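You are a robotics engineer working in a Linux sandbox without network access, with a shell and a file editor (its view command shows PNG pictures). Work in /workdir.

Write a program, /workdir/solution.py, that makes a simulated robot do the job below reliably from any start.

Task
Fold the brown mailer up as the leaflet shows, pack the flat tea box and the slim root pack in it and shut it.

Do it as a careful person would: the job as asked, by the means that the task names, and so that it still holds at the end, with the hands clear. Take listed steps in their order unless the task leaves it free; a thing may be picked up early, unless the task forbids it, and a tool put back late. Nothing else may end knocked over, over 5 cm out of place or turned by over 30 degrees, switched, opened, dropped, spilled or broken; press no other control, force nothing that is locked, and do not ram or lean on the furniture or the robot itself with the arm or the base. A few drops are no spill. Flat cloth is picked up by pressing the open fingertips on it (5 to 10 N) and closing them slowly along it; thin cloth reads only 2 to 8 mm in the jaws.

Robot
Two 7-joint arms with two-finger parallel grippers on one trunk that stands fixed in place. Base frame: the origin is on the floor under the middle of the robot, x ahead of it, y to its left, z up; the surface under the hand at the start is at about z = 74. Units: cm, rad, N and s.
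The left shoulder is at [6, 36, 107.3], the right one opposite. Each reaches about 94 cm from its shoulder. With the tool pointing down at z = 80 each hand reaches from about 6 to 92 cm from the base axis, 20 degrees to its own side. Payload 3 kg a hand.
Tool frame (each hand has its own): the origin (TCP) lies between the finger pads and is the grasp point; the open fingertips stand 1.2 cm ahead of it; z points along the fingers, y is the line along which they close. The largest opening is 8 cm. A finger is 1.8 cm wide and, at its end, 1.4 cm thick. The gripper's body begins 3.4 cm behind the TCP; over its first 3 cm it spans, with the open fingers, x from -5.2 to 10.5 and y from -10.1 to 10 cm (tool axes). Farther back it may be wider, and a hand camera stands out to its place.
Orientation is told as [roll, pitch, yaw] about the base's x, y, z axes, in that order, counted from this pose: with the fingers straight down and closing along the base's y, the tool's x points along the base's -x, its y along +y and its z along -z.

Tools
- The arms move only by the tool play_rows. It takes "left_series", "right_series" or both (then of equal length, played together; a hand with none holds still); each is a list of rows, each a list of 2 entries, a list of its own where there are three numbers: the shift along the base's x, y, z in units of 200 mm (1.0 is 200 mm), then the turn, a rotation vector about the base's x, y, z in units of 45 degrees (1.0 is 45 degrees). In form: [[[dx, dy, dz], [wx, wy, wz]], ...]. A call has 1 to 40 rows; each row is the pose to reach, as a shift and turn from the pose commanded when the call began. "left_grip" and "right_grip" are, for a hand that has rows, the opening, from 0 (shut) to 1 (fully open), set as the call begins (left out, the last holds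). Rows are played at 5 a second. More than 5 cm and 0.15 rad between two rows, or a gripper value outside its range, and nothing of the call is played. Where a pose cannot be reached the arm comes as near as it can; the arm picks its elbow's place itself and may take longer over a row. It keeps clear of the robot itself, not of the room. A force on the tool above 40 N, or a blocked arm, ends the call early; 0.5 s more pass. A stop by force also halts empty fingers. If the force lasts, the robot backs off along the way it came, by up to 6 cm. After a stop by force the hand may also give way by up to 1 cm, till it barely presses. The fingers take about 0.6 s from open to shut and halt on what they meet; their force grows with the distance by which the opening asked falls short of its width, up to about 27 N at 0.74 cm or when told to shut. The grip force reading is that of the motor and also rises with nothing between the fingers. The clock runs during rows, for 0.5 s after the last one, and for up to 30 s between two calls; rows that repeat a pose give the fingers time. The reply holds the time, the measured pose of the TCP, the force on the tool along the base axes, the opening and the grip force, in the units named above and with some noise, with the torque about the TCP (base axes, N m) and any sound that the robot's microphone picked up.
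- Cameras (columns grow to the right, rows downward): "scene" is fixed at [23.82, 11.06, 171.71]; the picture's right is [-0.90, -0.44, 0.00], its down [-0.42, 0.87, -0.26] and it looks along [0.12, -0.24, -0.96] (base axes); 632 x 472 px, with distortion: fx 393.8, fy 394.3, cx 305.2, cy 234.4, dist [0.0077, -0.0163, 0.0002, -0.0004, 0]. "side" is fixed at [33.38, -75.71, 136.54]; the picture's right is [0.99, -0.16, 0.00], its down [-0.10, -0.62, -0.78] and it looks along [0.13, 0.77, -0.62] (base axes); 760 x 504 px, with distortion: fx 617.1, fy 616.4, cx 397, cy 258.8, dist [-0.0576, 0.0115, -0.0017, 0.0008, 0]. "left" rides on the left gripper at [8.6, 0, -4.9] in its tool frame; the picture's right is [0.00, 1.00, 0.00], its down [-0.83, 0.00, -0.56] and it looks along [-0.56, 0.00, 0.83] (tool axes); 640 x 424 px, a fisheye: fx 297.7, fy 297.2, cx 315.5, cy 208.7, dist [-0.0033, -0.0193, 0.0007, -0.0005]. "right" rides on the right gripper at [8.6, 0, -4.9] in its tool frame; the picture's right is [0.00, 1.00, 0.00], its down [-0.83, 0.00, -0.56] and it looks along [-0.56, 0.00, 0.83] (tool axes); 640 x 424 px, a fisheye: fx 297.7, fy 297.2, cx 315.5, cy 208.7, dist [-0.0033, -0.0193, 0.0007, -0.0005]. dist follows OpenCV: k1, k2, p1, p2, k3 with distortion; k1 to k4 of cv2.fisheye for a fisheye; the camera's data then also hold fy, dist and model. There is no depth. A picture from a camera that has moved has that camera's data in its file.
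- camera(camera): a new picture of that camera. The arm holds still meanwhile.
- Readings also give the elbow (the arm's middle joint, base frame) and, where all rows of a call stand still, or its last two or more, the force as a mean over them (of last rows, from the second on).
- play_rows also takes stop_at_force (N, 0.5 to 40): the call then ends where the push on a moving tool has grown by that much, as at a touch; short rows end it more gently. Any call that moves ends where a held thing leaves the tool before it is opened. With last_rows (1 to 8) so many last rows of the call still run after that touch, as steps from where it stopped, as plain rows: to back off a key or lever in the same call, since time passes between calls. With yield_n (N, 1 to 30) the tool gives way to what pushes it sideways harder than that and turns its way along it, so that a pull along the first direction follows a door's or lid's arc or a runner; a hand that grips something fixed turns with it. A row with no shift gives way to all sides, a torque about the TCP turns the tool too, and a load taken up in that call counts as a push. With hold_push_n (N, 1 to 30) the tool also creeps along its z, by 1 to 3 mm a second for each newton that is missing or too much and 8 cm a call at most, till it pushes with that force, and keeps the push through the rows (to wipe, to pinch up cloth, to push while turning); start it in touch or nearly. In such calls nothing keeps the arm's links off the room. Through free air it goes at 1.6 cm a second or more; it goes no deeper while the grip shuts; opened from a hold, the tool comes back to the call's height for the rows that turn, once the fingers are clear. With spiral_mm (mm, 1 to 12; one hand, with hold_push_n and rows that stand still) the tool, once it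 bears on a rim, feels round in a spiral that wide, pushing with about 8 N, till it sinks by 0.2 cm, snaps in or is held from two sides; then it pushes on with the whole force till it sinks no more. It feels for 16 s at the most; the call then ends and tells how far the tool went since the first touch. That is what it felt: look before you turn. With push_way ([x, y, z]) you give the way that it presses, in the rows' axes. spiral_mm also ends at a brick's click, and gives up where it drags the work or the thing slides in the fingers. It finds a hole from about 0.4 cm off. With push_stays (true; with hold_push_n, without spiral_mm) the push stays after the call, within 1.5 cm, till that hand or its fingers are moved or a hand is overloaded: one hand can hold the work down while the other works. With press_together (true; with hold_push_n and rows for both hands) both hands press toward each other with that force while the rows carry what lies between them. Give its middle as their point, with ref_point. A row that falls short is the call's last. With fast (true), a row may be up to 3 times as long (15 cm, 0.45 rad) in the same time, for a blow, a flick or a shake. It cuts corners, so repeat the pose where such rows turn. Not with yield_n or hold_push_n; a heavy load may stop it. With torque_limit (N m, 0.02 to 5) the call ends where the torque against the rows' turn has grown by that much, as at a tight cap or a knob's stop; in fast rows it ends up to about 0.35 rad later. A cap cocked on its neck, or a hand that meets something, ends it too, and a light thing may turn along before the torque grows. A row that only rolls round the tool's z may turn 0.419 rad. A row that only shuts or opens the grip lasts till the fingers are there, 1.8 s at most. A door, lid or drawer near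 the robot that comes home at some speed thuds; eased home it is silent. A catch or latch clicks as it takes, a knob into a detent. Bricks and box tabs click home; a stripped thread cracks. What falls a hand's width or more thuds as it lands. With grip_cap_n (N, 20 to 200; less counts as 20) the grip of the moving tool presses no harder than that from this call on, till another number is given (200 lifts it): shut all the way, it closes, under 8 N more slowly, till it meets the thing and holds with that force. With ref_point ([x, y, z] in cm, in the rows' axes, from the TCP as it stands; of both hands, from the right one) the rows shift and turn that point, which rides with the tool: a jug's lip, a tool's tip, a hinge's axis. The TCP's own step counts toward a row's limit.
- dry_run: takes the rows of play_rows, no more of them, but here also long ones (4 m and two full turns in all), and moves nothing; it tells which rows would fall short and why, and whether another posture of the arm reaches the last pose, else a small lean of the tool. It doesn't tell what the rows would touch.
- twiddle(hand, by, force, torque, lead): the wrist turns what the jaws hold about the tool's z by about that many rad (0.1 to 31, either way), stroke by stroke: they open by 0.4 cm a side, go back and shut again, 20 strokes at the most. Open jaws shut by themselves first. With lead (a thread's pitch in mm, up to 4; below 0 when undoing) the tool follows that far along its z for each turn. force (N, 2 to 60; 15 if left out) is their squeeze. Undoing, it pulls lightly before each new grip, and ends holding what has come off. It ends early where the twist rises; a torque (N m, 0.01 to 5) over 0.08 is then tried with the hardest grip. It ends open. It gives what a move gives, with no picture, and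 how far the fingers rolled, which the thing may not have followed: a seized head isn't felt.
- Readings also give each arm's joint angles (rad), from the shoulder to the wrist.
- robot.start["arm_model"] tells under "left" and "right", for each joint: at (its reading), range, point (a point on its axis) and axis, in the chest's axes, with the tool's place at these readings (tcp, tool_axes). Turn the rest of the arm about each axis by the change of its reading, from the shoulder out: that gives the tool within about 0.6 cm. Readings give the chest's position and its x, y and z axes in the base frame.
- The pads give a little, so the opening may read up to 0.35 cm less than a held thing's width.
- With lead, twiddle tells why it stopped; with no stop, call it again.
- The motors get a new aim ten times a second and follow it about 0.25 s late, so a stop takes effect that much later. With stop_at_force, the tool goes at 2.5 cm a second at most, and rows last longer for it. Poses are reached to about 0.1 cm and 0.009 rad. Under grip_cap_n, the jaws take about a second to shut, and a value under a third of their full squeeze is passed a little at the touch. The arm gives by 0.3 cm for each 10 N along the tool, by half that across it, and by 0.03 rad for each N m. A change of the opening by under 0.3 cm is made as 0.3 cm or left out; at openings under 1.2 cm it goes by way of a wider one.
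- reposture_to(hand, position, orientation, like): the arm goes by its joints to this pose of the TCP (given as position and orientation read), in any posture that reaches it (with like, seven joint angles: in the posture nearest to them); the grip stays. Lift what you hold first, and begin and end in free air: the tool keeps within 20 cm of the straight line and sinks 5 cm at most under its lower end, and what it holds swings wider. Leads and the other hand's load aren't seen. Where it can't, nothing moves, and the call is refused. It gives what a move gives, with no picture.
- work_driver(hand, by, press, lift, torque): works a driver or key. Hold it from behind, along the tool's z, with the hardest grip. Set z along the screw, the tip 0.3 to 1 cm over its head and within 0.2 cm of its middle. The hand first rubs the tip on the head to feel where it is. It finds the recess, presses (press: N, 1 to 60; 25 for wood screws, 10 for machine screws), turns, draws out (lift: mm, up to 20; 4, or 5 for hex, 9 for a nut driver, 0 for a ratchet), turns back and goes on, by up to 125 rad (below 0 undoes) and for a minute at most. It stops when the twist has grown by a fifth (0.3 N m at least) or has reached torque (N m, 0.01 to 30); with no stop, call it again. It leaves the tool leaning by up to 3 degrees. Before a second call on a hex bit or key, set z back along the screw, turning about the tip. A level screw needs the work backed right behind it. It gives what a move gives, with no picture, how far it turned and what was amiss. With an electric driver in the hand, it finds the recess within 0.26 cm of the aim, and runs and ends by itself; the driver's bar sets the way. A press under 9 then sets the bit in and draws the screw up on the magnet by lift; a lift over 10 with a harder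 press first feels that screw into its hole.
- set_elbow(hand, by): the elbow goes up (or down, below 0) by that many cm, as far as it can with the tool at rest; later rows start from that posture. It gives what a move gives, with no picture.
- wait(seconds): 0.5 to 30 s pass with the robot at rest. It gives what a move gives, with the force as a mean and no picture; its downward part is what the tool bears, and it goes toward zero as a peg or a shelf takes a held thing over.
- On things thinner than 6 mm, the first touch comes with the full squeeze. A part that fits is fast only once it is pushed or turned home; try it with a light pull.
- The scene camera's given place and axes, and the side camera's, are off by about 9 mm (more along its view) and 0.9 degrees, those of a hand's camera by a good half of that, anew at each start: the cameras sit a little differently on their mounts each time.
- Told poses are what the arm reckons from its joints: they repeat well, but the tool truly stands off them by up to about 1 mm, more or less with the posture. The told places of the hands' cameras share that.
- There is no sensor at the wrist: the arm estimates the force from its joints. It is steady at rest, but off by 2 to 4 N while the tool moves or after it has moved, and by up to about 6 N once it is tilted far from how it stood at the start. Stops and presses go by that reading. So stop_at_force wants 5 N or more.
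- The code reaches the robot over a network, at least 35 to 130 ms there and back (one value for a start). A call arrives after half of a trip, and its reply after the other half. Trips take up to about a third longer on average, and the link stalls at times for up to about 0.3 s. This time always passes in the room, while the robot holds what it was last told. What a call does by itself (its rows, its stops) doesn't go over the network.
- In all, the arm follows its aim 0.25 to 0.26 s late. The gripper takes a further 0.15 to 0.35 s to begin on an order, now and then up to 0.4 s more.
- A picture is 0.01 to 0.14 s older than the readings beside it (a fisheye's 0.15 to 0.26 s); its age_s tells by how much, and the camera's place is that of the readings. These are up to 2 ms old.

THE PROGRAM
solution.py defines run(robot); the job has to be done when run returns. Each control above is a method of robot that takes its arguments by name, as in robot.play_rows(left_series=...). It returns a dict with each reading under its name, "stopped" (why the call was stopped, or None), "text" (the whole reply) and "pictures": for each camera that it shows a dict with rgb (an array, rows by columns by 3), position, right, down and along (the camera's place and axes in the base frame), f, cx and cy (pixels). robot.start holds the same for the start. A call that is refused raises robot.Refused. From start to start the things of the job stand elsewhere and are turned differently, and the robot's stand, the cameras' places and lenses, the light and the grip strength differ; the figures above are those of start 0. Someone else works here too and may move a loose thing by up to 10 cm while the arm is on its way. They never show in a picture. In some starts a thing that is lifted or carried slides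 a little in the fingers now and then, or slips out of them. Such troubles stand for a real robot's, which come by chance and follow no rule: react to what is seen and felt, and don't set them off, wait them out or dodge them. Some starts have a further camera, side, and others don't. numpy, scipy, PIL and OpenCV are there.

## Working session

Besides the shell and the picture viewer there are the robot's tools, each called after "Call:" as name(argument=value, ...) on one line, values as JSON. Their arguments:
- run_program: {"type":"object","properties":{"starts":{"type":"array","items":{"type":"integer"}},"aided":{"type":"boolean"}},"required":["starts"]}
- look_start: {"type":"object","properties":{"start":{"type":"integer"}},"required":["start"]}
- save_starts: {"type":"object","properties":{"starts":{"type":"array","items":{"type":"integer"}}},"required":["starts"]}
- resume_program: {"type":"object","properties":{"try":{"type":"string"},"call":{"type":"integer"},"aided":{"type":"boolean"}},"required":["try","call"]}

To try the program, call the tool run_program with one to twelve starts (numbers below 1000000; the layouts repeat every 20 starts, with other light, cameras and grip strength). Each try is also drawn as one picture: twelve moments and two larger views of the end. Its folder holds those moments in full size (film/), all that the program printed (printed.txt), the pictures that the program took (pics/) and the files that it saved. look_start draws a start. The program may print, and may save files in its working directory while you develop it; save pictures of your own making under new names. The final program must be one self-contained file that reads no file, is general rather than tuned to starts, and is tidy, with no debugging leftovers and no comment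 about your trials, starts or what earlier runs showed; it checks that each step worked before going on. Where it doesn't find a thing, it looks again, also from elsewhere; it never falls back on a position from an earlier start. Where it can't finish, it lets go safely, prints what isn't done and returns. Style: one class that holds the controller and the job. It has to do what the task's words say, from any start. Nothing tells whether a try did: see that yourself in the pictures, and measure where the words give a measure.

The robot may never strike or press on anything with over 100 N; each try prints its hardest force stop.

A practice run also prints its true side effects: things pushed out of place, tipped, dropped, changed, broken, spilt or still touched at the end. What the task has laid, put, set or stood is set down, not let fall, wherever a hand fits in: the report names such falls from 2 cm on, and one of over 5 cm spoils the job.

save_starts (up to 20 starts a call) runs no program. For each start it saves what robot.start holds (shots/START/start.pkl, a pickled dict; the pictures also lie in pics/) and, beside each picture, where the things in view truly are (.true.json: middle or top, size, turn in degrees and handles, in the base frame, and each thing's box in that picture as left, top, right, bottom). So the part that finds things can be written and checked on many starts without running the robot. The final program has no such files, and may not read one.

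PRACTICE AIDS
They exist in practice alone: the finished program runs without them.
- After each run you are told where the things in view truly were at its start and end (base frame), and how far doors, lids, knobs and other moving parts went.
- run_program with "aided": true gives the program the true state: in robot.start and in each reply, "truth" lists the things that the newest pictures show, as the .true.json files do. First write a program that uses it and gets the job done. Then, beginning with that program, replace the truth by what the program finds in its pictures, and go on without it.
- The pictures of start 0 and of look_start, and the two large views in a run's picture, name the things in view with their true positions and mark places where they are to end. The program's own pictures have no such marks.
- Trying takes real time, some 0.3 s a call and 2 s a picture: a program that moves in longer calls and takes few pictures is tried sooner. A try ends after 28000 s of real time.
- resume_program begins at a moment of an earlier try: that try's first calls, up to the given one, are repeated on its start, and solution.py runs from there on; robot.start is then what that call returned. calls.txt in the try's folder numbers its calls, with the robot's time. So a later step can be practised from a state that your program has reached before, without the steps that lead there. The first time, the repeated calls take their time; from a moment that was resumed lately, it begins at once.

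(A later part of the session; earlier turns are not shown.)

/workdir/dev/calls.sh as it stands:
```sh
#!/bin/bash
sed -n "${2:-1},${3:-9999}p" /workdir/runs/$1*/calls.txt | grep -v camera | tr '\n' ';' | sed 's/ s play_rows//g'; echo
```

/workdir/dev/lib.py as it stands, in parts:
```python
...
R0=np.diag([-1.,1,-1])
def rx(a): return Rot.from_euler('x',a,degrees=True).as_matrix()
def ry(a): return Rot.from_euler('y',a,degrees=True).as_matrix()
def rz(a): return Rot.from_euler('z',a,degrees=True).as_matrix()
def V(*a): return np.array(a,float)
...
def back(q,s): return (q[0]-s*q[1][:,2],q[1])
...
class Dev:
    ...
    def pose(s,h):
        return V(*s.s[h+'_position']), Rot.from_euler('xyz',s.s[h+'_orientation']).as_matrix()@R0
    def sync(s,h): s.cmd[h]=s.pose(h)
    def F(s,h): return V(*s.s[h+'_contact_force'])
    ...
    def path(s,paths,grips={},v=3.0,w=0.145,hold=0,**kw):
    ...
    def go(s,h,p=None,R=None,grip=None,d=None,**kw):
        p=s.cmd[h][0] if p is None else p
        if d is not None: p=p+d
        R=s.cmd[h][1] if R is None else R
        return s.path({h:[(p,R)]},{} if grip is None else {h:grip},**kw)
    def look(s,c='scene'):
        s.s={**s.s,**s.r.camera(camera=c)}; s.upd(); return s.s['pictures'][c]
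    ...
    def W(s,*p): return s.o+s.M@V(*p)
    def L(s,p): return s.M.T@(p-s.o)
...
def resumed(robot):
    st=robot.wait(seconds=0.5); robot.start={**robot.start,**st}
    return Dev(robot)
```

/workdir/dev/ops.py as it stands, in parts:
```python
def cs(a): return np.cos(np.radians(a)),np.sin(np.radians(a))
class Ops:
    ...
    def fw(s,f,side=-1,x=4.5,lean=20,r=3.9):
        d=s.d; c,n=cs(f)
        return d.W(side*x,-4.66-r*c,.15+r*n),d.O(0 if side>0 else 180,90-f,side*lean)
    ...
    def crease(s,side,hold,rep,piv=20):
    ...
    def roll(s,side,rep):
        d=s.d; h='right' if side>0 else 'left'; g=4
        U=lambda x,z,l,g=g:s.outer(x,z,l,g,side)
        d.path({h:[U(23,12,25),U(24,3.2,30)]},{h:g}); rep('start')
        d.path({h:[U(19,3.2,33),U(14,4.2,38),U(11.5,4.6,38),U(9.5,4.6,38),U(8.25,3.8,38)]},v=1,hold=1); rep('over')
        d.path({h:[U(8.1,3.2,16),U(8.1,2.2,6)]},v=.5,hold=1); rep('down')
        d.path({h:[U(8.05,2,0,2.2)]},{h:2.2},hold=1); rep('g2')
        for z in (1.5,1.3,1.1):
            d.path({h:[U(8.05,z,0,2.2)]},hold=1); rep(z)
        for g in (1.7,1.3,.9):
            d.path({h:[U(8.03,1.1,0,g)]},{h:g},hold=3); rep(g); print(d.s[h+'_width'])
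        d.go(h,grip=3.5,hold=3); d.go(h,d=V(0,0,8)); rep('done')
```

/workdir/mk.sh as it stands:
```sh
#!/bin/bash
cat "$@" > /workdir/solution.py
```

Call:
resume_program(try="039_start5", call=139, aided=true)

```text
start 5: the program ran to its end; ended at 270 s after 55 calls; force stops 0; side effects: parcel front is still touched; parcel lid is still touched; picture: runs/043_start5/film.png
truly, at the start (base frame, cm): brown mailer middle [53.1, -9.5, 74.1], turned -103.0 degrees; flat tea box middle [56.3, -37.3, 74.8], turned 169.0 degrees; brown mailer inside top [53.5, -9.6, 74.3], turned -103.0 degrees; slim root pack middle [55.3, 18.7, 74.8], turned -57.0 degrees; brown mailer left inner wall middle [56.9, 7.0, 74.1], turned to -0.0 degrees (shut 90.0, open 0.0); brown mailer left wall top middle [56.2, 4.0, 74.1], turned to -0.0 degrees (shut 90.0, open 0.0); brown mailer right inner wall middle [49.2, -26.1, 74.1], turned to -0.0 degrees (shut 90.0, open 0.0); brown mailer right wall top middle [49.9, -23.1, 74.1], turned to -0.0 degrees (shut 90.0, open 0.0); brown mailer right outer wall middle [50.7, -20.0, 74.1], turned to -0.0 degrees (shut 90.0, open 0.0); brown mailer left outer wall middle [55.5, 0.9, 74.1], turned to -0.0 degrees (shut 90.0, open 0.0); brown mailer right back ear middle [58.1, -20.4, 74.1], turned to 0.0 degrees (shut 90.0, open 0.0); brown mailer left front ear middle [48.1, 1.4, 74.1], turned to -0.0 degrees (shut 90.0, open 0.0); brown mailer left back ear middle [62.4, -1.9, 74.1], turned to 0.0 degrees (shut 90.0, open 0.0); brown mailer right front ear middle [43.8, -17.1, 74.1], turned to -0.0 degrees (shut 90.0, open 0.0); brown mailer right lid wing middle [65.5, -21.4, 74.1], turned to 0.0 degrees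 (shut 90.0, open 0.0); brown mailer left lid wing middle [69.5, -4.3, 74.1], turned to 0.0 degrees (shut 90.0, open 0.0)
truly, at the end (base frame, cm): brown mailer middle [46.6, -9.2, 74.1], turned -90.0 degrees; flat tea box middle [56.3, -37.3, 74.8], turned 169.0 degrees; brown mailer inside top [47.0, -9.2, 74.3], turned -90.0 degrees; slim root pack middle [55.3, 18.7, 74.8], turned -57.0 degrees; brown mailer right wall top middle [46.5, -16.7, 79.9], turned to 88.7 degrees (shut 90.0, open 0.0); brown mailer right inner wall middle [46.5, -16.3, 77.1], turned to 90.6 degrees (shut 90.0, open 0.0); brown mailer right outer wall middle [46.5, -17.0, 77.0], turned to 89.5 degrees (shut 90.0, open 0.0); brown mailer left back ear middle [51.6, 0.3, 76.8], turned to -8.9 degrees (shut 90.0, open 0.0); brown mailer right back ear middle [49.3, -16.7, 76.9], turned to 89.3 degrees (shut 90.0, open 0.0); brown mailer right front ear middle [43.8, -16.7, 76.9], turned to 89.3 degrees (shut 90.0, open 0.0); brown mailer left front ear middle [41.8, 0.3, 76.8], turned to -0.9 degrees (shut 90.0, open 0.0); brown mailer back wall middle [51.3, -9.2, 77.0], turned to 87.4 degrees (shut 90.0, open 0.0); brown mailer front wall middle [41.8, -9.2, 77.0], turned to 88.2 degrees (shut 90.0, open 0.0); brown mailer left outer wall middle [46.6, 1.5, 74.2], turned to 0.8 degrees (shut 90.0, open 0.0); brown mailer left lid wing middle [55.9, -0.4, 80.0], turned to 0.0 degrees (shut 90.0, open 0.0); brown mailer right lid wing middle [55.9, -17.9, 79.9], turned to -1.4 degrees (shut 90.0, open 0.0)
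truly, parts that move: brown mailer left inner wall turns from 90 (shut) to 0 (open) degrees: -0 at the start, -0 to 1.2 on the way, 1.2 at the end; brown mailer left wall top turns from 90 (shut) to 0 (open) degrees: -0 at the start, -0 to 1.2 on the way, 1.2 at the end; brown mailer right inner wall turns from 90 (shut) to 0 (open) degrees: -0 at the start, -0 to 92.8 on the way, 90.6 at the end; brown mailer right wall top turns from 90 (shut) to 0 (open) degrees: -0 at the start, -0 to 98.8 on the way, 88.7 at the end; brown mailer right outer wall turns from 90 (shut) to 0 (open) degrees: -0 at the start, -0 to 90.4 on the way, 89.5 at the end; brown mailer left outer wall turns from 90 (shut) to 0 (open) degrees: -0 at the start, -0 to 1.2 on the way, 0.8 at the end; brown mailer right back ear turns from 90 (shut) to 0 (open) degrees: 0 at the start, 0 to 90 on the way, 89.3 at the end; brown mailer left front ear turns from 90 (shut) to 0 (open) degrees: -0 at the start, -0.9 to -0 on the way, -0.9 at the end
drag 232.7 [30.4, 1.1, 9.0, 91.0, 88.1] [-1.  2.  4.] [ 0.  -0.1  0.1]
let 236.9 [34.2, 1.1, 9.0, 79.4, 87.4] [1. 1. 4.] [ 0.  -0.1  0.1]
fw 240.6 [36.4, 1.1, 9.0, 87.2, 87.0] [0. 1. 4.] [ 0.  -0.1  0.1]
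[-2.5 -3.3  4.5]
both 242.3 [36.2, 1.1, 9.0, 87.5, 87.0] [-0.  2.  4.] [ 0.  -0.1  0.1]
[-4.5 -3.2 18.8] [-0.04 -0.01  0.09]
dragged 243.8 [-1, 1.1, 9.0, 88.3, 86.3] [-0. -0.  1.] [ 0.  -0.1  0.1]
start 248.2 [36.2, 1.1, 9.0, 88.6, 85.9] [ 1. -1.  3.] [ 0.  -0.1  0.1]
over 252.7 [90.4, 67.5, 19.8, 88.4, 86.1] [1. 0. 5.] [ 0.  -0.1  0.1]
   GAP 0.0
down 255.0 [90.2, 98.8, 37.6, 88.5, 86.0] [ 2. -0.  3.] [ 0.  -0.1  0.1]
   GAP -0.2
g2 256.3 [88.9, 97.2, 63.5, 88.5, 86.0] [ 2. -0.  6.] [ 0.  -0.1  0.1]
   GAP -0.2
1.5 257.6 [88.9, 97.2, 63.5, 88.5, 86.0] [ 2. -2. 17.] [ 0.  -0.1  0.1]
   GAP -0.2
1.3 259.7 [89.7, 87.6, 75.8, 88.3, 86.2] [ 3. -2. 20.] [ 0.  -0.1  0.1]
   GAP -0.2
1.1 261.0 [89.9, 85.7, 78.4, 88.3, 86.2] [ 4. -2. 25.] [ 0.  -0.1  0.1]
   GAP 0.0
1.7 262.7 [89.0, 85.7, 79.6, 88.2, 86.4] [ 1. -4. 25.] [ 0.  -0.1  0.1]
1.92
   GAP 0.2
   >> 264.6 ['heard: click', 'stopped in row 4 (right hand): the held thing left the tool; the commanded pose is now the measured one']
1.3 264.6 [89.5, 86.5, 92.8, 88.2, 87.2] [-0.  1.  0.] [-0.1 -0.   0.1]
1.3
0.9 266.3 [89.5, 89.3, 91.2, 88.2, 87.3] [-2. -2.  9.] [0.  0.  0.2]
0.94
done 270.1 [89.5, 88.7, 90.6, 88.2, 87.4] [ 1. -0.  1.] [0.  0.  0.1]
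```

```bash
cd /workdir
python3 - <<'E'
s=open('dev/ops.py').read()
a=s.index("        for z in (1.5,1.3,1.1):"); b=s.index("        d.go(h,grip=3.5,hold=3); d.go(h,d=V(0,0,8)); rep('done')")
s=s[:a]+"""        for g in (1.6,1.15):
            d.path({h:[U(8.03,2,0,g)]},{h:g},hold=3); rep(g); print(d.s[h+'_width'])
        for z in (1.5,1.3,1.1):
            d.path({h:[U(8.03,z,0,1.15)]},hold=1); rep(z)
"""+s[b:]+'''    def ears(s,side,rep):
        d=s.d; h='right' if side>0 else 'left'
        for w in (-1,1):
            ear=lambda e:s.ear(e,w,side)
            p,R=ear(0); p=p+d.M@V(0,w*1.6,0); q=p+d.M@V(3*side,0,0)
            d.path({h:[(q+V(0,0,9),R),(q,R),(p,R)]+[ear(e) for e in range(0,61,15)]},{h:0},v=2)
            d.path({h:[ear(e) for e in range(70,141,10)]},hold=2); d.r.wait(seconds=4); rep('e140')
            d.path({h:[ear(e) for e in (120,105,90,70)]+[(ear(70)[0]+d.M@V(3*side,0,0),R)]},hold=2); rep('rest')
'''
open('dev/ops.py','w').write(s)
E
cat > dev/e23.py <<'E'
def run(robot):
    d=resumed(robot); W=d.W; O=d.O; k=Ops(d)
    d.M=rz(270); d.o=V(46.6,-9.2,74)
    def rep(tag,h='left'):
        d.T={}; d.look(h); print(tag,d.s['t'],[round(d.T.get(n,{}).get('now',-1)) for n in (h+' outer wall',h+' wall top',h+' inner wall',h+' front ear',h+' back ear')],np.round(d.M.T@d.F(h)),d.L(V(*d.T['brown mailer']['centre'])) if 'brown mailer' in d.T else '')
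    H=k.fw(89,1)
    d.path({'right':[back(H,7),H]},{'right':2.5}); d.go('right',grip=0,hold=4); print(d.s['right_width'])
    d.go('left',d=V(0,0,7))
    k.ears(-1,rep)
    d.go('left',d=V(0,0,9))
    k.crease(-1,H,rep,piv=8)
    k.roll(-1,rep)
E
./mk.sh dev/lib.py dev/ops.py dev/e23.py; tail -1 runs/043_start5/calls.txt
```

```text
194 270.4 s camera
```

Call:
resume_program(try="043_start5", call=192, aided=true)

```text
start 5: the program ran to its end; ended at 356 s after 61 calls; force stops 0; side effects: parcel front is still touched; picture: runs/044_start5/film.png
truly, at the start (base frame, cm): brown mailer middle [53.1, -9.5, 74.1], turned -103.0 degrees; flat tea box middle [56.3, -37.3, 74.8], turned 169.0 degrees; brown mailer inside top [53.5, -9.6, 74.3], turned -103.0 degrees; slim root pack middle [55.3, 18.7, 74.8], turned -57.0 degrees; brown mailer left inner wall middle [56.9, 7.0, 74.1], turned to -0.0 degrees (shut 90.0, open 0.0); brown mailer left wall top middle [56.2, 4.0, 74.1], turned to -0.0 degrees (shut 90.0, open 0.0); brown mailer right inner wall middle [49.2, -26.1, 74.1], turned to -0.0 degrees (shut 90.0, open 0.0); brown mailer right wall top middle [49.9, -23.1, 74.1], turned to -0.0 degrees (shut 90.0, open 0.0); brown mailer right outer wall middle [50.7, -20.0, 74.1], turned to -0.0 degrees (shut 90.0, open 0.0); brown mailer left outer wall middle [55.5, 0.9, 74.1], turned to -0.0 degrees (shut 90.0, open 0.0); brown mailer right back ear middle [58.1, -20.4, 74.1], turned to 0.0 degrees (shut 90.0, open 0.0); brown mailer left front ear middle [48.1, 1.4, 74.1], turned to -0.0 degrees (shut 90.0, open 0.0); brown mailer left back ear middle [62.4, -1.9, 74.1], turned to 0.0 degrees (shut 90.0, open 0.0); brown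 mailer right front ear middle [43.8, -17.1, 74.1], turned to -0.0 degrees (shut 90.0, open 0.0); brown mailer right lid wing middle [65.5, -21.4, 74.1], turned to 0.0 degrees (shut 90.0, open 0.0); brown mailer left lid wing middle [69.5, -4.3, 74.1], turned to 0.0 degrees (shut 90.0, open 0.0)
truly, at the end (base frame, cm): brown mailer middle [46.6, -9.3, 74.2], turned -90.0 degrees; flat tea box middle [56.3, -37.3, 74.8], turned 169.0 degrees; slim root pack middle [55.3, 18.7, 74.8], turned -57.0 degrees; brown mailer left inner wall middle [46.6, -2.1, 77.2], turned to 98.8 degrees (shut 90.0, open 0.0); brown mailer left outer wall middle [46.6, -1.4, 77.0], turned to 89.6 degrees (shut 90.0, open 0.0); brown mailer left wall top middle [46.6, -1.8, 79.9], turned to 80.4 degrees (shut 90.0, open 0.0); brown mailer left back ear middle [49.3, -1.8, 76.9], turned to 89.4 degrees (shut 90.0, open 0.0); brown mailer left front ear middle [43.9, -1.8, 76.9], turned to 89.4 degrees (shut 90.0, open 0.0); brown mailer front wall middle [41.9, -9.3, 77.0], turned to 89.1 degrees (shut 90.0, open 0.0); brown mailer right inner wall middle [46.5, -16.4, 77.1], turned to 90.5 degrees (shut 90.0, open 0.0); brown mailer right outer wall middle [46.5, -17.1, 77.0], turned to 89.5 degrees (shut 90.0, open 0.0); brown mailer right wall top middle [46.5, -16.8, 79.9], turned to 88.7 degrees (shut 90.0, open 0.0); brown mailer right back ear middle [49.2, -16.8, 76.9], turned to 89.4 degrees (shut 90.0, open 0.0); brown mailer back wall middle [51.3, -9.3, 77.0], turned to 89.0 degrees (shut 90.0, open 0.0); brown mailer left lid wing middle [55.8, -0.6, 80.5], turned to -1.5 degrees (shut 90.0, open 0.0); brown mailer lid middle [55.7, -9.3, 80.6], turned to -79.7 degrees (shut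 90.0, open 0.0)
truly, parts that move: brown mailer left inner wall turns from 90 (shut) to 0 (open) degrees: -0 at the start, -0 to 103.9 on the way, 98.8 at the end; brown mailer left wall top turns from 90 (shut) to 0 (open) degrees: -0 at the start, -3.4 to 98.9 on the way, 80.4 at the end; brown mailer right inner wall turns from 90 (shut) to 0 (open) degrees: -0 at the start, -0 to 92.8 on the way, 90.5 at the end; brown mailer right wall top turns from 90 (shut) to 0 (open) degrees: -0 at the start, -0 to 98.8 on the way, 88.7 at the end; brown mailer right outer wall turns from 90 (shut) to 0 (open) degrees: -0 at the start, -0 to 90.4 on the way, 89.5 at the end; brown mailer left outer wall turns from 90 (shut) to 0 (open) degrees: -0 at the start, -0 to 90.6 on the way, 89.6 at the end; brown mailer right back ear turns from 90 (shut) to 0 (open) degrees: 0 at the start, 0 to 90 on the way, 89.4 at the end; brown mailer left front ear turns from 90 (shut) to 0 (open) degrees: -0 at the start, -0.9 to 158.9 on the way, 89.4 at the end
0.29
e140 285.6 [1, 1, 1, 159, -9] [-2.  2.  2.] [-0.1 -0.   0.2]
rest 292.6 [1, 1, 1, 92, -9] [-0. -1. -1.] [-0.1 -0.   0.2]
e140 299.8 [1, 1, -1, 92, 155] [-4. -0.  1.] [0.2 0.2 0.2]
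rest 306.8 [1, 1, 1, 92, 90] [-2. -1. -1.] [0.  0.  0.2]
roll 311.9 [1, 1, 1, 92, 90] [-2. -1.  1.] [0.4 0.  2.3]
hem 314.5 [14, 6, 5, 92, 90] [-2. -1. -1.] [0.3 0.1 1.9]
pinch 316.9 [8, 13, 18, 92, 90] [ 6. -2.  2.] [-0.1  0.1  2. ]
0.29
12 318.7 [14, 13, 25, 92, 90] [ 4. -2.  1.] [-0.3  0.1  0.3]
(22, 24, 12) 320.1 [23, 11, 22, 92, 90] [ 4. -0. -0.] [-0.3  0.1  0.3]
(35, 18, 10) 321.4 [35, 8, 17, 92, 90] [ 2. -1. -1.] [-0.3  0.1  0.4]
(50, 12, 8) 323.0 [50, 5, 13, 92, 90] [-1. -2.  0.] [-0.3  0.1  0.4]
(70, 5, 5) 324.6 [69, 2, 8, 92, 90] [-2. -0. -4.] [-0.2  0.2  0.4]
(91, -3, 0) 326.2 [90, -3, 1, 92, 90] [-3. -1. -3.] [-0.1  0.2  0.4]
rest 335.4 [48, 1, 9, 92, 90] [-1. -0.  0.] [0.  0.  0.3]
start 337.4 [48, 1, 9, 92, 90] [-2. -1. -1.] [-0.1 -0.   0.3]
over 341.8 [91, 71, 18, 95, 95] [-2. -2.  3.] [0.1 0.  0.2]
   >> 344.4 ['the left forearm leant on something, up to 8 N']
down 344.4 [90, 99, 39, 92, 90] [0. 1. 2.] [0.  0.  0.2]
   >> 345.9 ['left hand out of reach, approached as far as the arm can: row 1 (row 1: the arm would meet the other arm; shor']
g2 345.9 [89, 98, 62, 89, 89] [-3.  1.  1.] [0.1 0.  0.2]
   >> 347.7 ['stopped in row 4 (left hand): the held thing left the tool; the commanded pose is now the measured one']
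1.6 347.7 [89, 76, 95, 89, 89] [-1.  0. -0.] [0.1 0.  0.1]
1.56
   >> 348.8 ['stopped in row 3 (left hand): the held thing left the tool; the commanded pose is now the measured one']
1.15 348.8 [90, 77, 103, 89, 89] [ 2. -0.  1.] [0.1 0.  0.2]
0.96
   >> 350.3 ['left hand out of reach, approached as far as the arm can: row 1 (row 1: the arm would meet the other arm; shor']
1.5 350.3 [90, 79, 100, 89, 89] [0. 0. 0.] [0.1 0.  0.2]
1.3 351.5 [90, 80, 99, 89, 89] [ 0. -0.  1.] [0.1 0.  0.2]
1.1 352.6 [90, 80, 99, 89, 89] [ 1. -1.  0.] [0.1 0.  0.2]
   >> 354.6 ['heard: click']
   >> 355.4 ['left hand out of reach, approached as far as the arm can: row 1 (row 1: the arm would meet the other arm; shor']
   short left 7.04
done 355.4 [90, 80, 99, 89, 89] [-0.  0. -1.] [0.1 0.  0.2]
```

View /workdir/runs/044_start5/film.png

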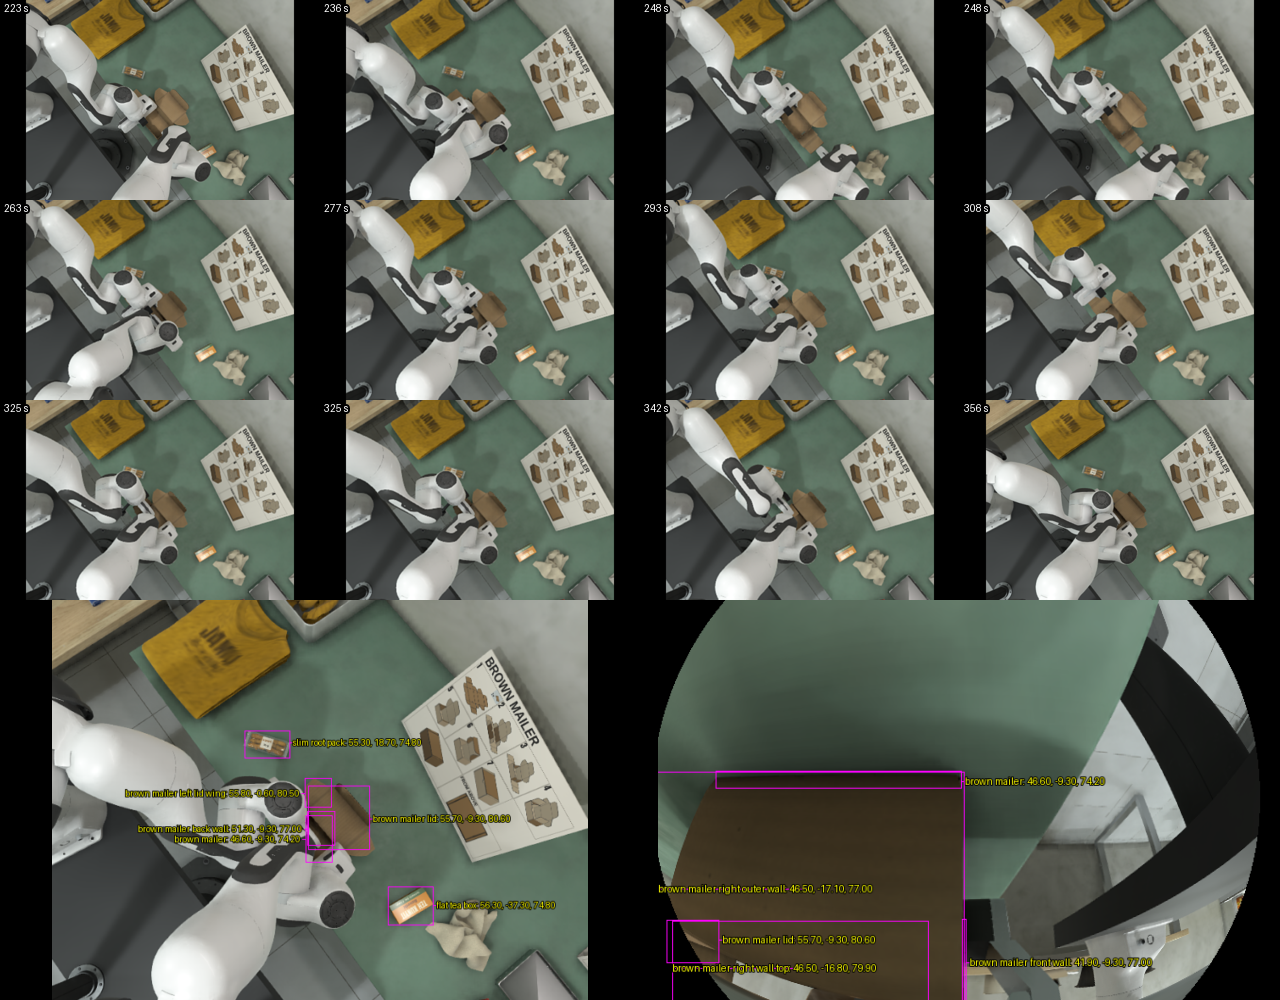

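```bash
cd /workdir
dev/calls.sh 044 230 260; python3 - <<'E'
import pickle,numpy as np
np.set_printoptions(precision=2,suppress=True)
S=pickle.load(open('/workdir/shots/5/start.pkl','rb'))
m=S['arm_model']['left']
for k in m: print(k,np.array(m[k]).tolist())
E
```

```text
230 334.4;231 335.4;233 337.4;235 341.8;237 344.4;239 345.9;241 347.7;243 348.8;245 350.3;247 351.5;249 352.6;251 354.6;252 355.4;
at [0.34976, 0.13526, 0.09041, 2.06577, -0.01501, 0.94073, 0.44785]
range [[-2.86234, 2.86234], [-1.72788, 1.72788], [-2.86234, 2.86234], [0.10472, 3.03687], [-2.86234, 2.86234], [-0.57596, 3.12414], [-3.64774, 2.07694]]
point [[6.0, 36.0, 0.0], [6.0, 36.0, 0.0], [10.0, 34.54, 31.31], [17.39, 31.05, 30.2], [49.8, 15.61, 14.26], [49.8, 15.61, 14.26], [57.73, 11.79, 3.56]]
axis [[0.0, 0.0, -1.0], [0.3427, 0.9394, 0.0], [-0.1266, 0.0462, -0.9909], [0.4254, 0.9049, -0.0122], [-0.7284, 0.3503, 0.5888], [0.4334, 0.9012, 0.0], [-0.0004, 0.0002, 1.0]]
slides [False, False, False, False, False, False, False]
tcp [57.74, 11.79, -6.44]
tool_axes [[-1.0, 0.0003, -0.0004], [0.0004, 1.0, -0.0002], [0.0004, -0.0002, -1.0]]
```

```bash
cd /workdir && cat >> dev/ops.py <<'E'
    def lidframe(s,pose,gam):
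        d=s.d; Q=d.M@rx(gam)@d.M.T
        return d.W(0,4.7,5.83)+Q@(pose[0]-d.o),Q@pose[1]
    def wing(s,side,rep,top=155):
        d=s.d; h='right' if side>0 else 'left'
        def P(w,gam,tx=0,at=3.7,off=(0,0)):
            c,n=cs(w); return s.lidframe((d.W(side*(6.7+at*c+off[0]),5.2,at*n+off[1]),d.O(-90,0,side*(90-w))@ry(-tx)),gam)
        def U(w,lam,g,at=3.0,gam=-39,tx=20):
            c,n=cs(w); R=d.O(-90,0,side*lam)@ry(-tx)
            p=d.W(side*(6.7+at*c+.15*n),5.0,at*n-.15*c)-1.22*R[:,2]+side*g/2*R[:,1]-.9*R[:,0]
            return s.lidframe((p,R),gam)
        d.path({h:[P(55,6,off=(7,8)),P(50,6,off=(6,-1.8)),P(45,6,off=(.5,-1.8))]},{h:5},v=2); rep('in')
        d.path({h:[P(45,3)]},{h:0},hold=4); rep('pinch'); print(d.s[h+'_width'])
        d.path({h:[P(60,0,5),P(80,0,10),P(95,-10,15),P(105,-25,20),P(108,-38,20)]},v=1,hold=1); rep('down')
        d.path({h:[U(108,-18,2)]},{h:2},hold=3); rep('open')
        d.path({h:[U(110,0,4)]},{h:4},hold=2); rep('open2')
        for w,lam in ((120,15),(135,20),(145,20),(top,20)):
            d.path({h:[U(w,lam,4)]},v=.5,hold=1); rep(w)
        d.r.wait(seconds=4)
        d.path({h:[U(130,20,4),U(130,20,4,gam=-20,tx=10),U(120,20,4,gam=0,tx=0),U(100,20,4,gam=12,tx=0),U(70,20,4,gam=10,tx=0)]},v=1,hold=1); rep('rest')
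        d.path({h:[back(d.cmd[h],6)]})
E
cat > dev/e24.py <<'E'
def run(robot):
    d=resumed(robot); W=d.W; O=d.O; k=Ops(d)
    d.M=rz(270); d.o=V(46.6,-9.25,74)
    def rep(tag,h='right'):
        d.T={}; d.look(h); d.look('side'); print(tag,d.s['t'],[round(d.T.get(n,{}).get('now',-1)) for n in ('left wall top','right lid wing','left lid wing','lid','tuck flap')],np.round(d.M.T@d.F(h)),d.L(V(*d.T['brown mailer']['centre'])) if 'brown mailer' in d.T else '')
    def home(h):
        sg=1 if h=='left' else -1
        d.s=robot.reposture_to(hand=h,position=[47,-9+sg*27,96],orientation=[0,0,0],like=[-.3*sg,0,.6*sg,2.2,0,.95,0]); d.sync(h); print(h,d.s[h+'_joint angles'],d.s[h+'_elbow'])
    print(d.s['left_joint angles'],d.s['left_elbow'],d.s['right_joint angles'],d.s['right_elbow'])
    d.go('right',grip=2.5,hold=3); d.path({'right':[back(k.fw(89,1),6),(V(47,-36,96),O(0))]}); d.go('left',d=V(0,0,10)); d.go('left',V(47,14,96))
    home('left'); home('right')
    R=O(180,0,-10); d.path({'left':[(W(-7.3,0,12),R),(W(-7.3,0,8),R)]},{'left':0}); d.go('left',W(-7.3,0,6.9),v=.3,hold=2); rep('press','left'); d.go('left',d=V(0,0,8)); rep('after','left')
    for h,c,yaw,z in (('left',V(55.3,18.7,74),-57,3.9),('right',V(56.3,-37.3,74),169,4.15)):
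        R=rz(yaw if h=='left' else yaw-180)@R0; B=O(180) if h=='left' else O(0)
        d.path({h:[(c+V(0,0,14),R),(c+V(0,0,5),R)]},{h:8}); d.go(h,c+V(0,0,2.05),v=1); d.go(h,grip=0,hold=6,grip_cap_n=20); print(d.s[h+'_width'],d.s[h+'_grasp_force'])
        w=d.s[h+'_width']
        d.path({h:[(c+V(0,0,14),R),(W(0,.1,14),B),(W(0,.1,9),B)]}); d.go(h,W(0,.1,z),v=.5,hold=1); rep('low',h)
        d.go(h,grip=w+.6,hold=4,grip_cap_n=200); rep('let',h); d.go(h,d=V(0,0,10),v=1); rep('out',h)
        print([(d.L(V(*d.T[n]['centre'])),d.T[n]['yaw']) for n in ('slim root pack','flat tea box') if n in d.T])
        d.go(h,V(47,-9+(27 if h=='left' else -27),96),B)
    H=k.fw(89,-1,4.5,35,4.7)
    d.path({'left':[back(H,7),H]},{'left':2.2},v=2); d.go('left',grip=0,hold=4); print(d.s['left_width'],d.F('left'))
    k.wing(1,rep)
E
./mk.sh dev/lib.py dev/ops.py dev/e24.py; python3 - <<'E'
import sys; sys.path.insert(0,'/workdir/dev')
from lib import *
O=lambda cam,tx=0,ty=0: rx(tx)@ry(ty)@rz(cam+180)@R0
R=O(-90,0,0); print(R, -(R@ry(-20))[:,2])
E
```

```text
[[-0. -1.  0.]
 [-1.  0.  0.]
 [ 0.  0. -1.]] [-0.   -0.34  0.94]
```

Call:
resume_program(try="044_start5", call=251, aided=true)

```text
start 5: the program ran to its end; ended at 461 s after 76 calls; force stops 0; side effects: parcel front is still touched; picture: runs/045_start5/film.png
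truly, at the start (base frame, cm): brown mailer middle [53.1, -9.5, 74.1], turned -103.0 degrees; flat tea box middle [56.3, -37.3, 74.8], turned 169.0 degrees; brown mailer inside top [53.5, -9.6, 74.3], turned -103.0 degrees; slim root pack middle [55.3, 18.7, 74.8], turned -57.0 degrees; brown mailer left inner wall middle [56.9, 7.0, 74.1], turned to -0.0 degrees (shut 90.0, open 0.0); brown mailer left wall top middle [56.2, 4.0, 74.1], turned to -0.0 degrees (shut 90.0, open 0.0); brown mailer right inner wall middle [49.2, -26.1, 74.1], turned to -0.0 degrees (shut 90.0, open 0.0); brown mailer right wall top middle [49.9, -23.1, 74.1], turned to -0.0 degrees (shut 90.0, open 0.0); brown mailer right outer wall middle [50.7, -20.0, 74.1], turned to -0.0 degrees (shut 90.0, open 0.0); brown mailer left outer wall middle [55.5, 0.9, 74.1], turned to -0.0 degrees (shut 90.0, open 0.0); brown mailer right back ear middle [58.1, -20.4, 74.1], turned to 0.0 degrees (shut 90.0, open 0.0); brown mailer left front ear middle [48.1, 1.4, 74.1], turned to -0.0 degrees (shut 90.0, open 0.0); brown mailer left back ear middle [62.4, -1.9, 74.1], turned to 0.0 degrees (shut 90.0, open 0.0); brown mailer right front ear middle [43.8, -17.1, 74.1], turned to -0.0 degrees (shut 90.0, open 0.0); brown mailer right lid wing middle [65.5, -21.4, 74.1], turned to 0.0 degrees (shut 90.0, open 0.0); brown mailer left lid wing middle [69.5, -4.3, 74.1], turned to 0.0 degrees (shut 90.0, open 0.0)
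truly, at the end (base frame, cm): brown mailer middle [46.6, -9.3, 74.2], turned -90.0 degrees; flat tea box middle [46.4, -9.7, 76.9], turned -86.0 degrees; brown mailer inside top [47.0, -9.3, 74.3], turned -90.0 degrees; slim root pack middle [46.7, -9.3, 75.2], turned -89.0 degrees; brown mailer left front ear middle [43.8, -1.8, 76.9], turned to 89.4 degrees (shut 90.0, open 0.0); brown mailer front wall middle [41.9, -9.3, 77.0], turned to 89.3 degrees (shut 90.0, open 0.0); brown mailer left inner wall middle [46.5, -2.2, 77.2], turned to 98.6 degrees (shut 90.0, open 0.0); brown mailer left wall top middle [46.5, -1.8, 79.9], turned to 80.6 degrees (shut 90.0, open 0.0); brown mailer left outer wall middle [46.5, -1.5, 77.0], turned to 89.6 degrees (shut 90.0, open 0.0); brown mailer left back ear middle [49.2, -1.8, 76.9], turned to 89.4 degrees (shut 90.0, open 0.0); brown mailer right lid wing middle [55.3, -15.8, 82.7], turned to 95.6 degrees (shut 90.0, open 0.0); brown mailer back wall middle [51.2, -9.3, 77.1], turned to 89.7 degrees (shut 90.0, open 0.0); brown mailer tuck flap middle [60.4, -9.3, 83.9], turned to 71.0 degrees (shut 90.0, open 0.0); brown mailer right front ear middle [43.9, -16.8, 76.9], turned to 89.4 degrees (shut 90.0, open 0.0); brown mailer right inner wall middle [46.6, -16.5, 77.1], turned to 90.5 degrees (shut 90.0, open 0.0); brown mailer right wall top middle [46.6, -16.8, 79.9], turned to 88.7 degrees (shut 90.0, open 0.0)
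truly, parts that move: brown mailer left inner wall turns from 90 (shut) to 0 (open) degrees: -0 at the start, -0 to 103.9 on the way, 98.6 at the end; brown mailer left wall top turns from 90 (shut) to 0 (open) degrees: -0 at the start, -3.4 to 98.9 on the way, 80.6 at the end; brown mailer right inner wall turns from 90 (shut) to 0 (open) degrees: -0 at the start, -0 to 90.6 on the way, 90.5 at the end; brown mailer right wall top turns from 90 (shut) to 0 (open) degrees: -0 at the start, -0 to 88.7 on the way, 88.7 at the end; brown mailer right outer wall turns from 90 (shut) to 0 (open) degrees: -0 at the start, -0 to 89.5 on the way, 89.5 at the end; brown mailer left outer wall turns from 90 (shut) to 0 (open) degrees: -0 at the start, -0 to 90.6 on the way, 89.6 at the end; brown mailer right back ear turns from 90 (shut) to 0 (open) degrees: 0 at the start, 0 to 89.4 on the way, 89.4 at the end; brown mailer left front ear turns from 90 (shut) to 0 (open) degrees: -0 at the start, -0.9 to 158.9 on the way, 89.4 at the end
[0.757, 0.564, -0.007, 2.173, 0.019, 0.398, 0.731] [23.4, 19.6, 129.61] [1.178, 0.391, -0.543, 2.541, 1.55, 0.45, -2.368] [17.0, -20.5, 133.8]
left [-0.105, -0.148, 0.522, 2.538, 0.117, 0.735, 0.325] [8.8, 32.22, 139.6]
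right [0.188, -0.246, -0.195, 2.656, -0.072, 0.723, 0.058] [6.49, -37.51, 139.92]
press 374.2 [80, -1, -2, -80, -1] [-1. -2. 11.] [0.05 0.   0.1 ]
after 375.7 [80, -1, -2, -80, 71] [-1. -1. -0.] [0.05 0.   0.1 ]
4.55 19.0
low 390.8 [80, -1, -1, -1, -1] [-0.  0.  2.] [0.05 0.   0.2 ]
let 393.1 [81, -1, -1, -1, -1] [-0. -1.  3.] [0.05 0.1  0.2 ]
out 396.2 [81, -1, -1, -79, -1] [ 0. -0.  0.] [0.05 0.2  0.1 ]
[(array([-0.05,  0.2 ,  1.1 ]), -90.0), (array([28.05,  9.7 ,  0.8 ]), 169.0)]
4.84 19.6
low 413.5 [81, -1, -1, -1, -1] [0. 1. 0.] [0.05 0.2  0.1 ]
let 415.8 [81, -1, -1, -1, -1] [0. 1. 2.] [0.05 0.2  0.1 ]
out 418.7 [81, -1, -1, -79, -1] [0. 1. 0.] [0.05 0.2  0.1 ]
[(array([0.05, 0.2 , 1.1 ]), -89.0), (array([0.15, 0.1 , 2.8 ]), -90.0)]
0.29 [ 0.5 -1.9  7.3]
in 433.1 [81, -1, -1, -78, -1] [ 1. -0.  2.] [-0.05 -0.    0.2 ]
pinch 435.0 [81, 45, -1, -86, 71] [-1. -1.  2.] [ 0.15 -0.1   0.2 ]
0.29
down 441.3 [81, 108, -1, -120, 71] [-0.  3.  4.] [-0.05 -0.    0.2 ]
open 443.0 [81, 108, -1, -117, 71] [2. 2. 1.] [-0.15  0.1   0.2 ]
open2 445.1 [81, 112, -1, -111, 71] [3. 1. 2.] [-0.15  0.1   0.2 ]
120 446.8 [81, 132, -1, -112, 71] [4. 1. 2.] [-0.15  0.1   0.2 ]
135 448.3 [81, 150, -1, -116, 71] [2. 0. 2.] [-0.05  0.1   0.2 ]
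145 450.0 [81, 160, -1, -118, 71] [2. 1. 2.] [-0.05  0.1   0.2 ]
155 451.5 [81, 161, -1, -123, 71] [2. 1. 3.] [-0.15  0.1   0.2 ]
rest 459.8 [81, 96, -1, -80, 71] [-1.  0.  2.] [0.05 0.   0.2 ]
```

```bash
cd /workdir
cat >> dev/ops.py <<'E'
    def rimpress(s,side=-1):
        d=s.d; h='right' if side>0 else 'left'; R=d.O(0 if side>0 else 180,0,45*side)
        P=lambda z:(d.W(side*7.75,-2.5,z)-1.22*R[:,2]-.9*R[:,0],R)
        d.path({h:[back(P(10),5),P(7)]},{h:0}); d.path({h:[P(5.55)]},v=.3,hold=1); print(d.M.T@d.F(h))
    def flip(s,rep):
        d=s.d
        def P(gam,out=0):
            lean=np.interp(gam,[70,115],[25,0]); R=d.O(-90,-lean); c,n=cs(gam)
            p=d.W(4,4.7+(9.15+out)*c,5.83+(9.15+out)*n)+2*R[:,2] if gam<60 else d.W(4,4.7+7*c+.15*n,5.83+7*n-.15*c)
            return p-1.22*R[:,2]-.9*R[:,0],R
        d.path({'right':[back(P(5,2.5),10),P(5,2.5)]},{'right':0}); rep('behind')
        for a in ((5,20,35),(50,65,80),(95,110),(120,128),(135,)):
            d.path({'right':[P(g) for g in a]},v=1,hold=1); rep(a)
        d.r.wait(seconds=4)
        d.path({'right':[P(120),P(105),back(P(105),6)]},v=1); rep('rest')
    def shut(s,rep):
        d=s.d
        def P(al,t,a,b):
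            C=V(4.68-8.97*cs(al)[0],5.83+8.97*cs(al)[1]); u=V(*cs(-al)); v=V(*cs(180-al+t))
            B=C+a*u+.15*V(-u[1],u[0]); F=C+b*v+.15*V(v[1],-v[0]); e=B-F
            R=d.O(0,np.degrees(np.arctan2(e[1],e[0])),10)
            return (d.W(2.5,*(B+F)/2)-1.22*R[:,2]-.9*R[:,0],R),np.linalg.norm(e)
        q,g=P(66,72,2.3,3); d.path({'right':[back(q,4)]},{'right':g+1}); d.path({'right':[q]},v=1,hold=1); rep('on')
        for w in ((56,80,2.4,3),(50,95,2.6,2.9),(46,106,2.8,2.8),(42,115,3.1,2.7),(33,117,3.6,2.6),(24,112,4.2,2.3)):
            q,g=P(*w); d.path({'right':[q]},{'right':g},v=.4,hold=2); rep(w)
        R=d.O(0,0,10); B=lambda y,z:(d.W(1,y-3,z)-1.22*R[:,2]-.9*R[:,0],R)
        d.path({'right':[B(.3,7.7)]},{'right':6},v=.3,hold=2); rep('wide')
        for y,z in ((0,7),(-1,6.5),(-2.5,6.2),(-3,6),(-3,5.8),(-3,5.5)):
            d.path({'right':[B(y,z)]},v=.4,hold=1); rep((y,z))
            if z==7: d.path({'left':[back(d.cmd['left'],8)]})
        d.go('right',d=V(0,0,1),v=.3); d.go('right',d=V(0,0,9)); rep('free')
E
cat > dev/e25.py <<'E'
def run(robot):
    d=resumed(robot); W=d.W; O=d.O; k=Ops(d)
    d.M=rz(270); d.o=V(46.6,-9.25,74)
    def rep(tag,h='right'):
        d.T={}; d.look(h); d.look('side'); print(tag,[round(d.T.get(n,{}).get('now',-1)) for n in ('right lid wing','left lid wing','lid','tuck flap')],np.round(d.M.T@d.F(h)),d.L(V(*d.T['brown mailer']['centre'])) if 'brown mailer' in d.T else '')
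    H=k.fw(89,1,4.5,35,4.7)
    d.path({'right':[back(H,10),H]},{'right':2.2},v=2); d.go('right',grip=0,hold=4)
    d.go('left',grip=2.2,hold=3); d.path({'left':[back(d.cmd['left'],10)]})
    k.wing(-1,lambda t:None,145)
    k.rimpress()
    d.go('right',grip=2.2,hold=3); d.path({'right':[back(H,12),(W(14,8,20),O(-60))]})
    k.flip(rep); k.shut(rep)
    d.go('right',d=V(0,-12,5)); d.go('right',hold=40); rep('end')
E
./mk.sh dev/lib.py dev/ops.py dev/e25.py; tail -1 runs/045_start5/calls.txt
```

```text
327 461.1 s play_rows
```

Call:
resume_program(try="045_start5", call=327, aided=true)

```text
start 5: the program ran to its end; ended at 578 s after 96 calls; force stops 0; side effects: none; picture: runs/046_start5/film.png
truly, at the start (base frame, cm): brown mailer middle [53.1, -9.5, 74.1], turned -103.0 degrees; flat tea box middle [56.3, -37.3, 74.8], turned 169.0 degrees; brown mailer inside top [53.5, -9.6, 74.3], turned -103.0 degrees; slim root pack middle [55.3, 18.7, 74.8], turned -57.0 degrees; brown mailer left inner wall middle [56.9, 7.0, 74.1], turned to -0.0 degrees (shut 90.0, open 0.0); brown mailer left wall top middle [56.2, 4.0, 74.1], turned to -0.0 degrees (shut 90.0, open 0.0); brown mailer right inner wall middle [49.2, -26.1, 74.1], turned to -0.0 degrees (shut 90.0, open 0.0); brown mailer right wall top middle [49.9, -23.1, 74.1], turned to -0.0 degrees (shut 90.0, open 0.0); brown mailer right outer wall middle [50.7, -20.0, 74.1], turned to -0.0 degrees (shut 90.0, open 0.0); brown mailer left outer wall middle [55.5, 0.9, 74.1], turned to -0.0 degrees (shut 90.0, open 0.0); brown mailer right back ear middle [58.1, -20.4, 74.1], turned to 0.0 degrees (shut 90.0, open 0.0); brown mailer left front ear middle [48.1, 1.4, 74.1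], turned to -0.0 degrees (shut 90.0, open 0.0); brown mailer left back ear middle [62.4, -1.9, 74.1], turned to 0.0 degrees (shut 90.0, open 0.0); brown mailer right front ear middle [43.8, -17.1, 74.1], turned to -0.0 degrees (shut 90.0, open 0.0); brown mailer right lid wing middle [65.5, -21.4, 74.1], turned to 0.0 degrees (shut 90.0, open 0.0); brown mailer left lid wing middle [69.5, -4.3, 74.1], turned to 0.0 degrees (shut 90.0, open 0.0)
truly, at the end (base frame, cm): brown mailer middle [43.7, -9.7, 74.1], turned -93.0 degrees; brown mailer inside top [44.1, -9.7, 74.3], turned -93.0 degrees; slim root pack middle [44.0, -9.6, 75.1], turned -93.0 degrees; brown mailer left wall top middle [44.1, -2.2, 79.9], turned to 80.8 degrees (shut 90.0, open 0.0); brown mailer left outer wall middle [44.1, -1.9, 77.0], turned to 89.6 degrees (shut 90.0, open 0.0); brown mailer left inner wall middle [44.1, -2.6, 77.2], turned to 98.4 degrees (shut 90.0, open 0.0); brown mailer left front ear middle [41.4, -2.1, 76.9], turned to 89.4 degrees (shut 90.0, open 0.0); brown mailer lid middle [43.7, -9.7, 79.6], turned to 91.5 degrees (shut 90.0, open 0.0); brown mailer right wall top middle [43.3, -17.2, 79.9], turned to 88.7 degrees (shut 90.0, open 0.0); brown mailer front wall middle [39.0, -9.5, 77.0], turned to 89.1 degrees (shut 90.0, open 0.0); brown mailer back wall middle [48.2, -9.9, 77.0], turned to 91.3 degrees (shut 90.0, open 0.0); brown mailer right lid wing middle [43.5, -16.3, 77.6], turned to 92.9 degrees (shut 90.0, open 0.0); brown mailer right outer wall middle [43.3, -17.5, 77.0], turned to 89.5 degrees (shut 90.0, open 0.0); brown mailer right inner wall middle [43.3, -16.8, 77.1], turned to 90.5 degrees (shut 90.0, open 0.0); brown mailer right back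 ear middle [45.8, -17.3, 76.8], turned to 89.4 degrees (shut 90.0, open 0.0); muslin middle [62.8, -51.1, 75.8], its own corners [[72.0, -52.9, 74.5], [68.3, -46.0, 74.1], [55.2, -44.2, 74.1], [59.2, -60.6, 74.1]], 23% lying open
truly, parts that move: brown mailer left inner wall turns from 90 (shut) to 0 (open) degrees: -0 at the start, -0 to 98.8 on the way, 98.4 at the end; brown mailer left wall top turns from 90 (shut) to 0 (open) degrees: -0 at the start, -0 to 80.8 on the way, 80.8 at the end; brown mailer right inner wall turns from 90 (shut) to 0 (open) degrees: -0 at the start, -0 to 90.5 on the way, 90.5 at the end; brown mailer right wall top turns from 90 (shut) to 0 (open) degrees: -0 at the start, -0 to 88.7 on the way, 88.7 at the end; brown mailer right outer wall turns from 90 (shut) to 0 (open) degrees: -0 at the start, -0 to 89.5 on the way, 89.5 at the end; brown mailer left outer wall turns from 90 (shut) to 0 (open) degrees: -0 at the start, -0 to 90.4 on the way, 89.6 at the end; brown mailer right back ear turns from 90 (shut) to 0 (open) degrees: 0 at the start, 0 to 89.4 on the way, 89.4 at the end; brown mailer left front ear turns from 90 (shut) to 0 (open) degrees: -0 at the start, -0 to 90 on the way, 89.4 at the end
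0.29
[-2.4 -1.9 11.6]
behind [93, 94, -78, 71] [0. 0. 0.] [0.05 0.   0.1 ]
(5, 20, 35) [93, 94, -56, 71] [-1.  0. -0.] [0.05 0.   0.1 ]
(50, 65, 80) [93, 94, -15, 71] [0. 0. 0.] [ 0.25 -0.2   0.1 ]
(95, 110) [93, 94, 13, 71] [-1.  1.  1.] [ 0.25 -0.3   0.1 ]
(120, 128) [93, 94, 32, 71] [2. 0. 0.] [ 0.25 -0.4   0.1 ]
(135,) [93, 94, 39, 71] [0. 0. 2.] [ 0.25 -0.4   0.1 ]
rest [93, 94, 9, 71] [-0.  0. -1.] [ 0.35 -0.4   0.1 ]
on [93, 94, 15, 82] [ 1. -0.  2.] [ 0.35 -0.4   0.1 ]
(56, 80, 2.4, 3) [93, 94, 29, 90] [ 0. -0.  1.] [ 0.35 -0.4   0.1 ]
(50, 95, 2.6, 2.9) [93, 94, 36, 104] [-0. -0.  2.] [ 0.35 -0.4   0.1 ]
(46, 106, 2.8, 2.8) [93, 94, 41, 116] [ 1. -1.  3.] [ 0.35 -0.4   0.1 ]
(42, 115, 3.1, 2.7) [93, 94, 44, 122] [ 2. -1.  2.] [ 0.35 -0.3   0.1 ]
(33, 117, 3.6, 2.6) [93, 94, 54, 124] [ 0. -0.  4.] [ 0.45 -0.3   0.1 ]
(24, 112, 4.2, 2.3) [93, 94, 61, 121] [-1. -1.  4.] [ 0.45 -0.3   0.1 ]
wide [93, 94, 64, 106] [0. 1. 3.] [ 0.45 -0.4   0.1 ]
(0, 7) [93, 94, 74, 102] [-0.  1.  3.] [ 0.45 -0.4   0.1 ]
(-1, 6.5) [93, 94, 81, 98] [0. 2. 2.] [ 0.35 -1.3   0.1 ]
(-2.5, 6.2) [93, 94, 85, 94] [1. 1. 2.] [ 0.45 -2.5   0.1 ]
(-3, 6) [93, 94, 88, 92] [1. 2. 3.] [ 0.45 -2.9   0.1 ]
(-3, 5.8) [93, 94, 90, 89] [0. 0. 4.] [ 0.45 -2.9   0.1 ]
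(-3, 5.5) [93, 94, 92, 88] [ 2. -2.  8.] [ 0.45 -2.9   0.1 ]
free [93, 94, 92, 88] [1. 0. 1.] [ 0.45 -2.9   0.1 ]
end [93, 94, 92, 88] [-0. -0.  1.] [ 0.45 -2.9   0.1 ]
```

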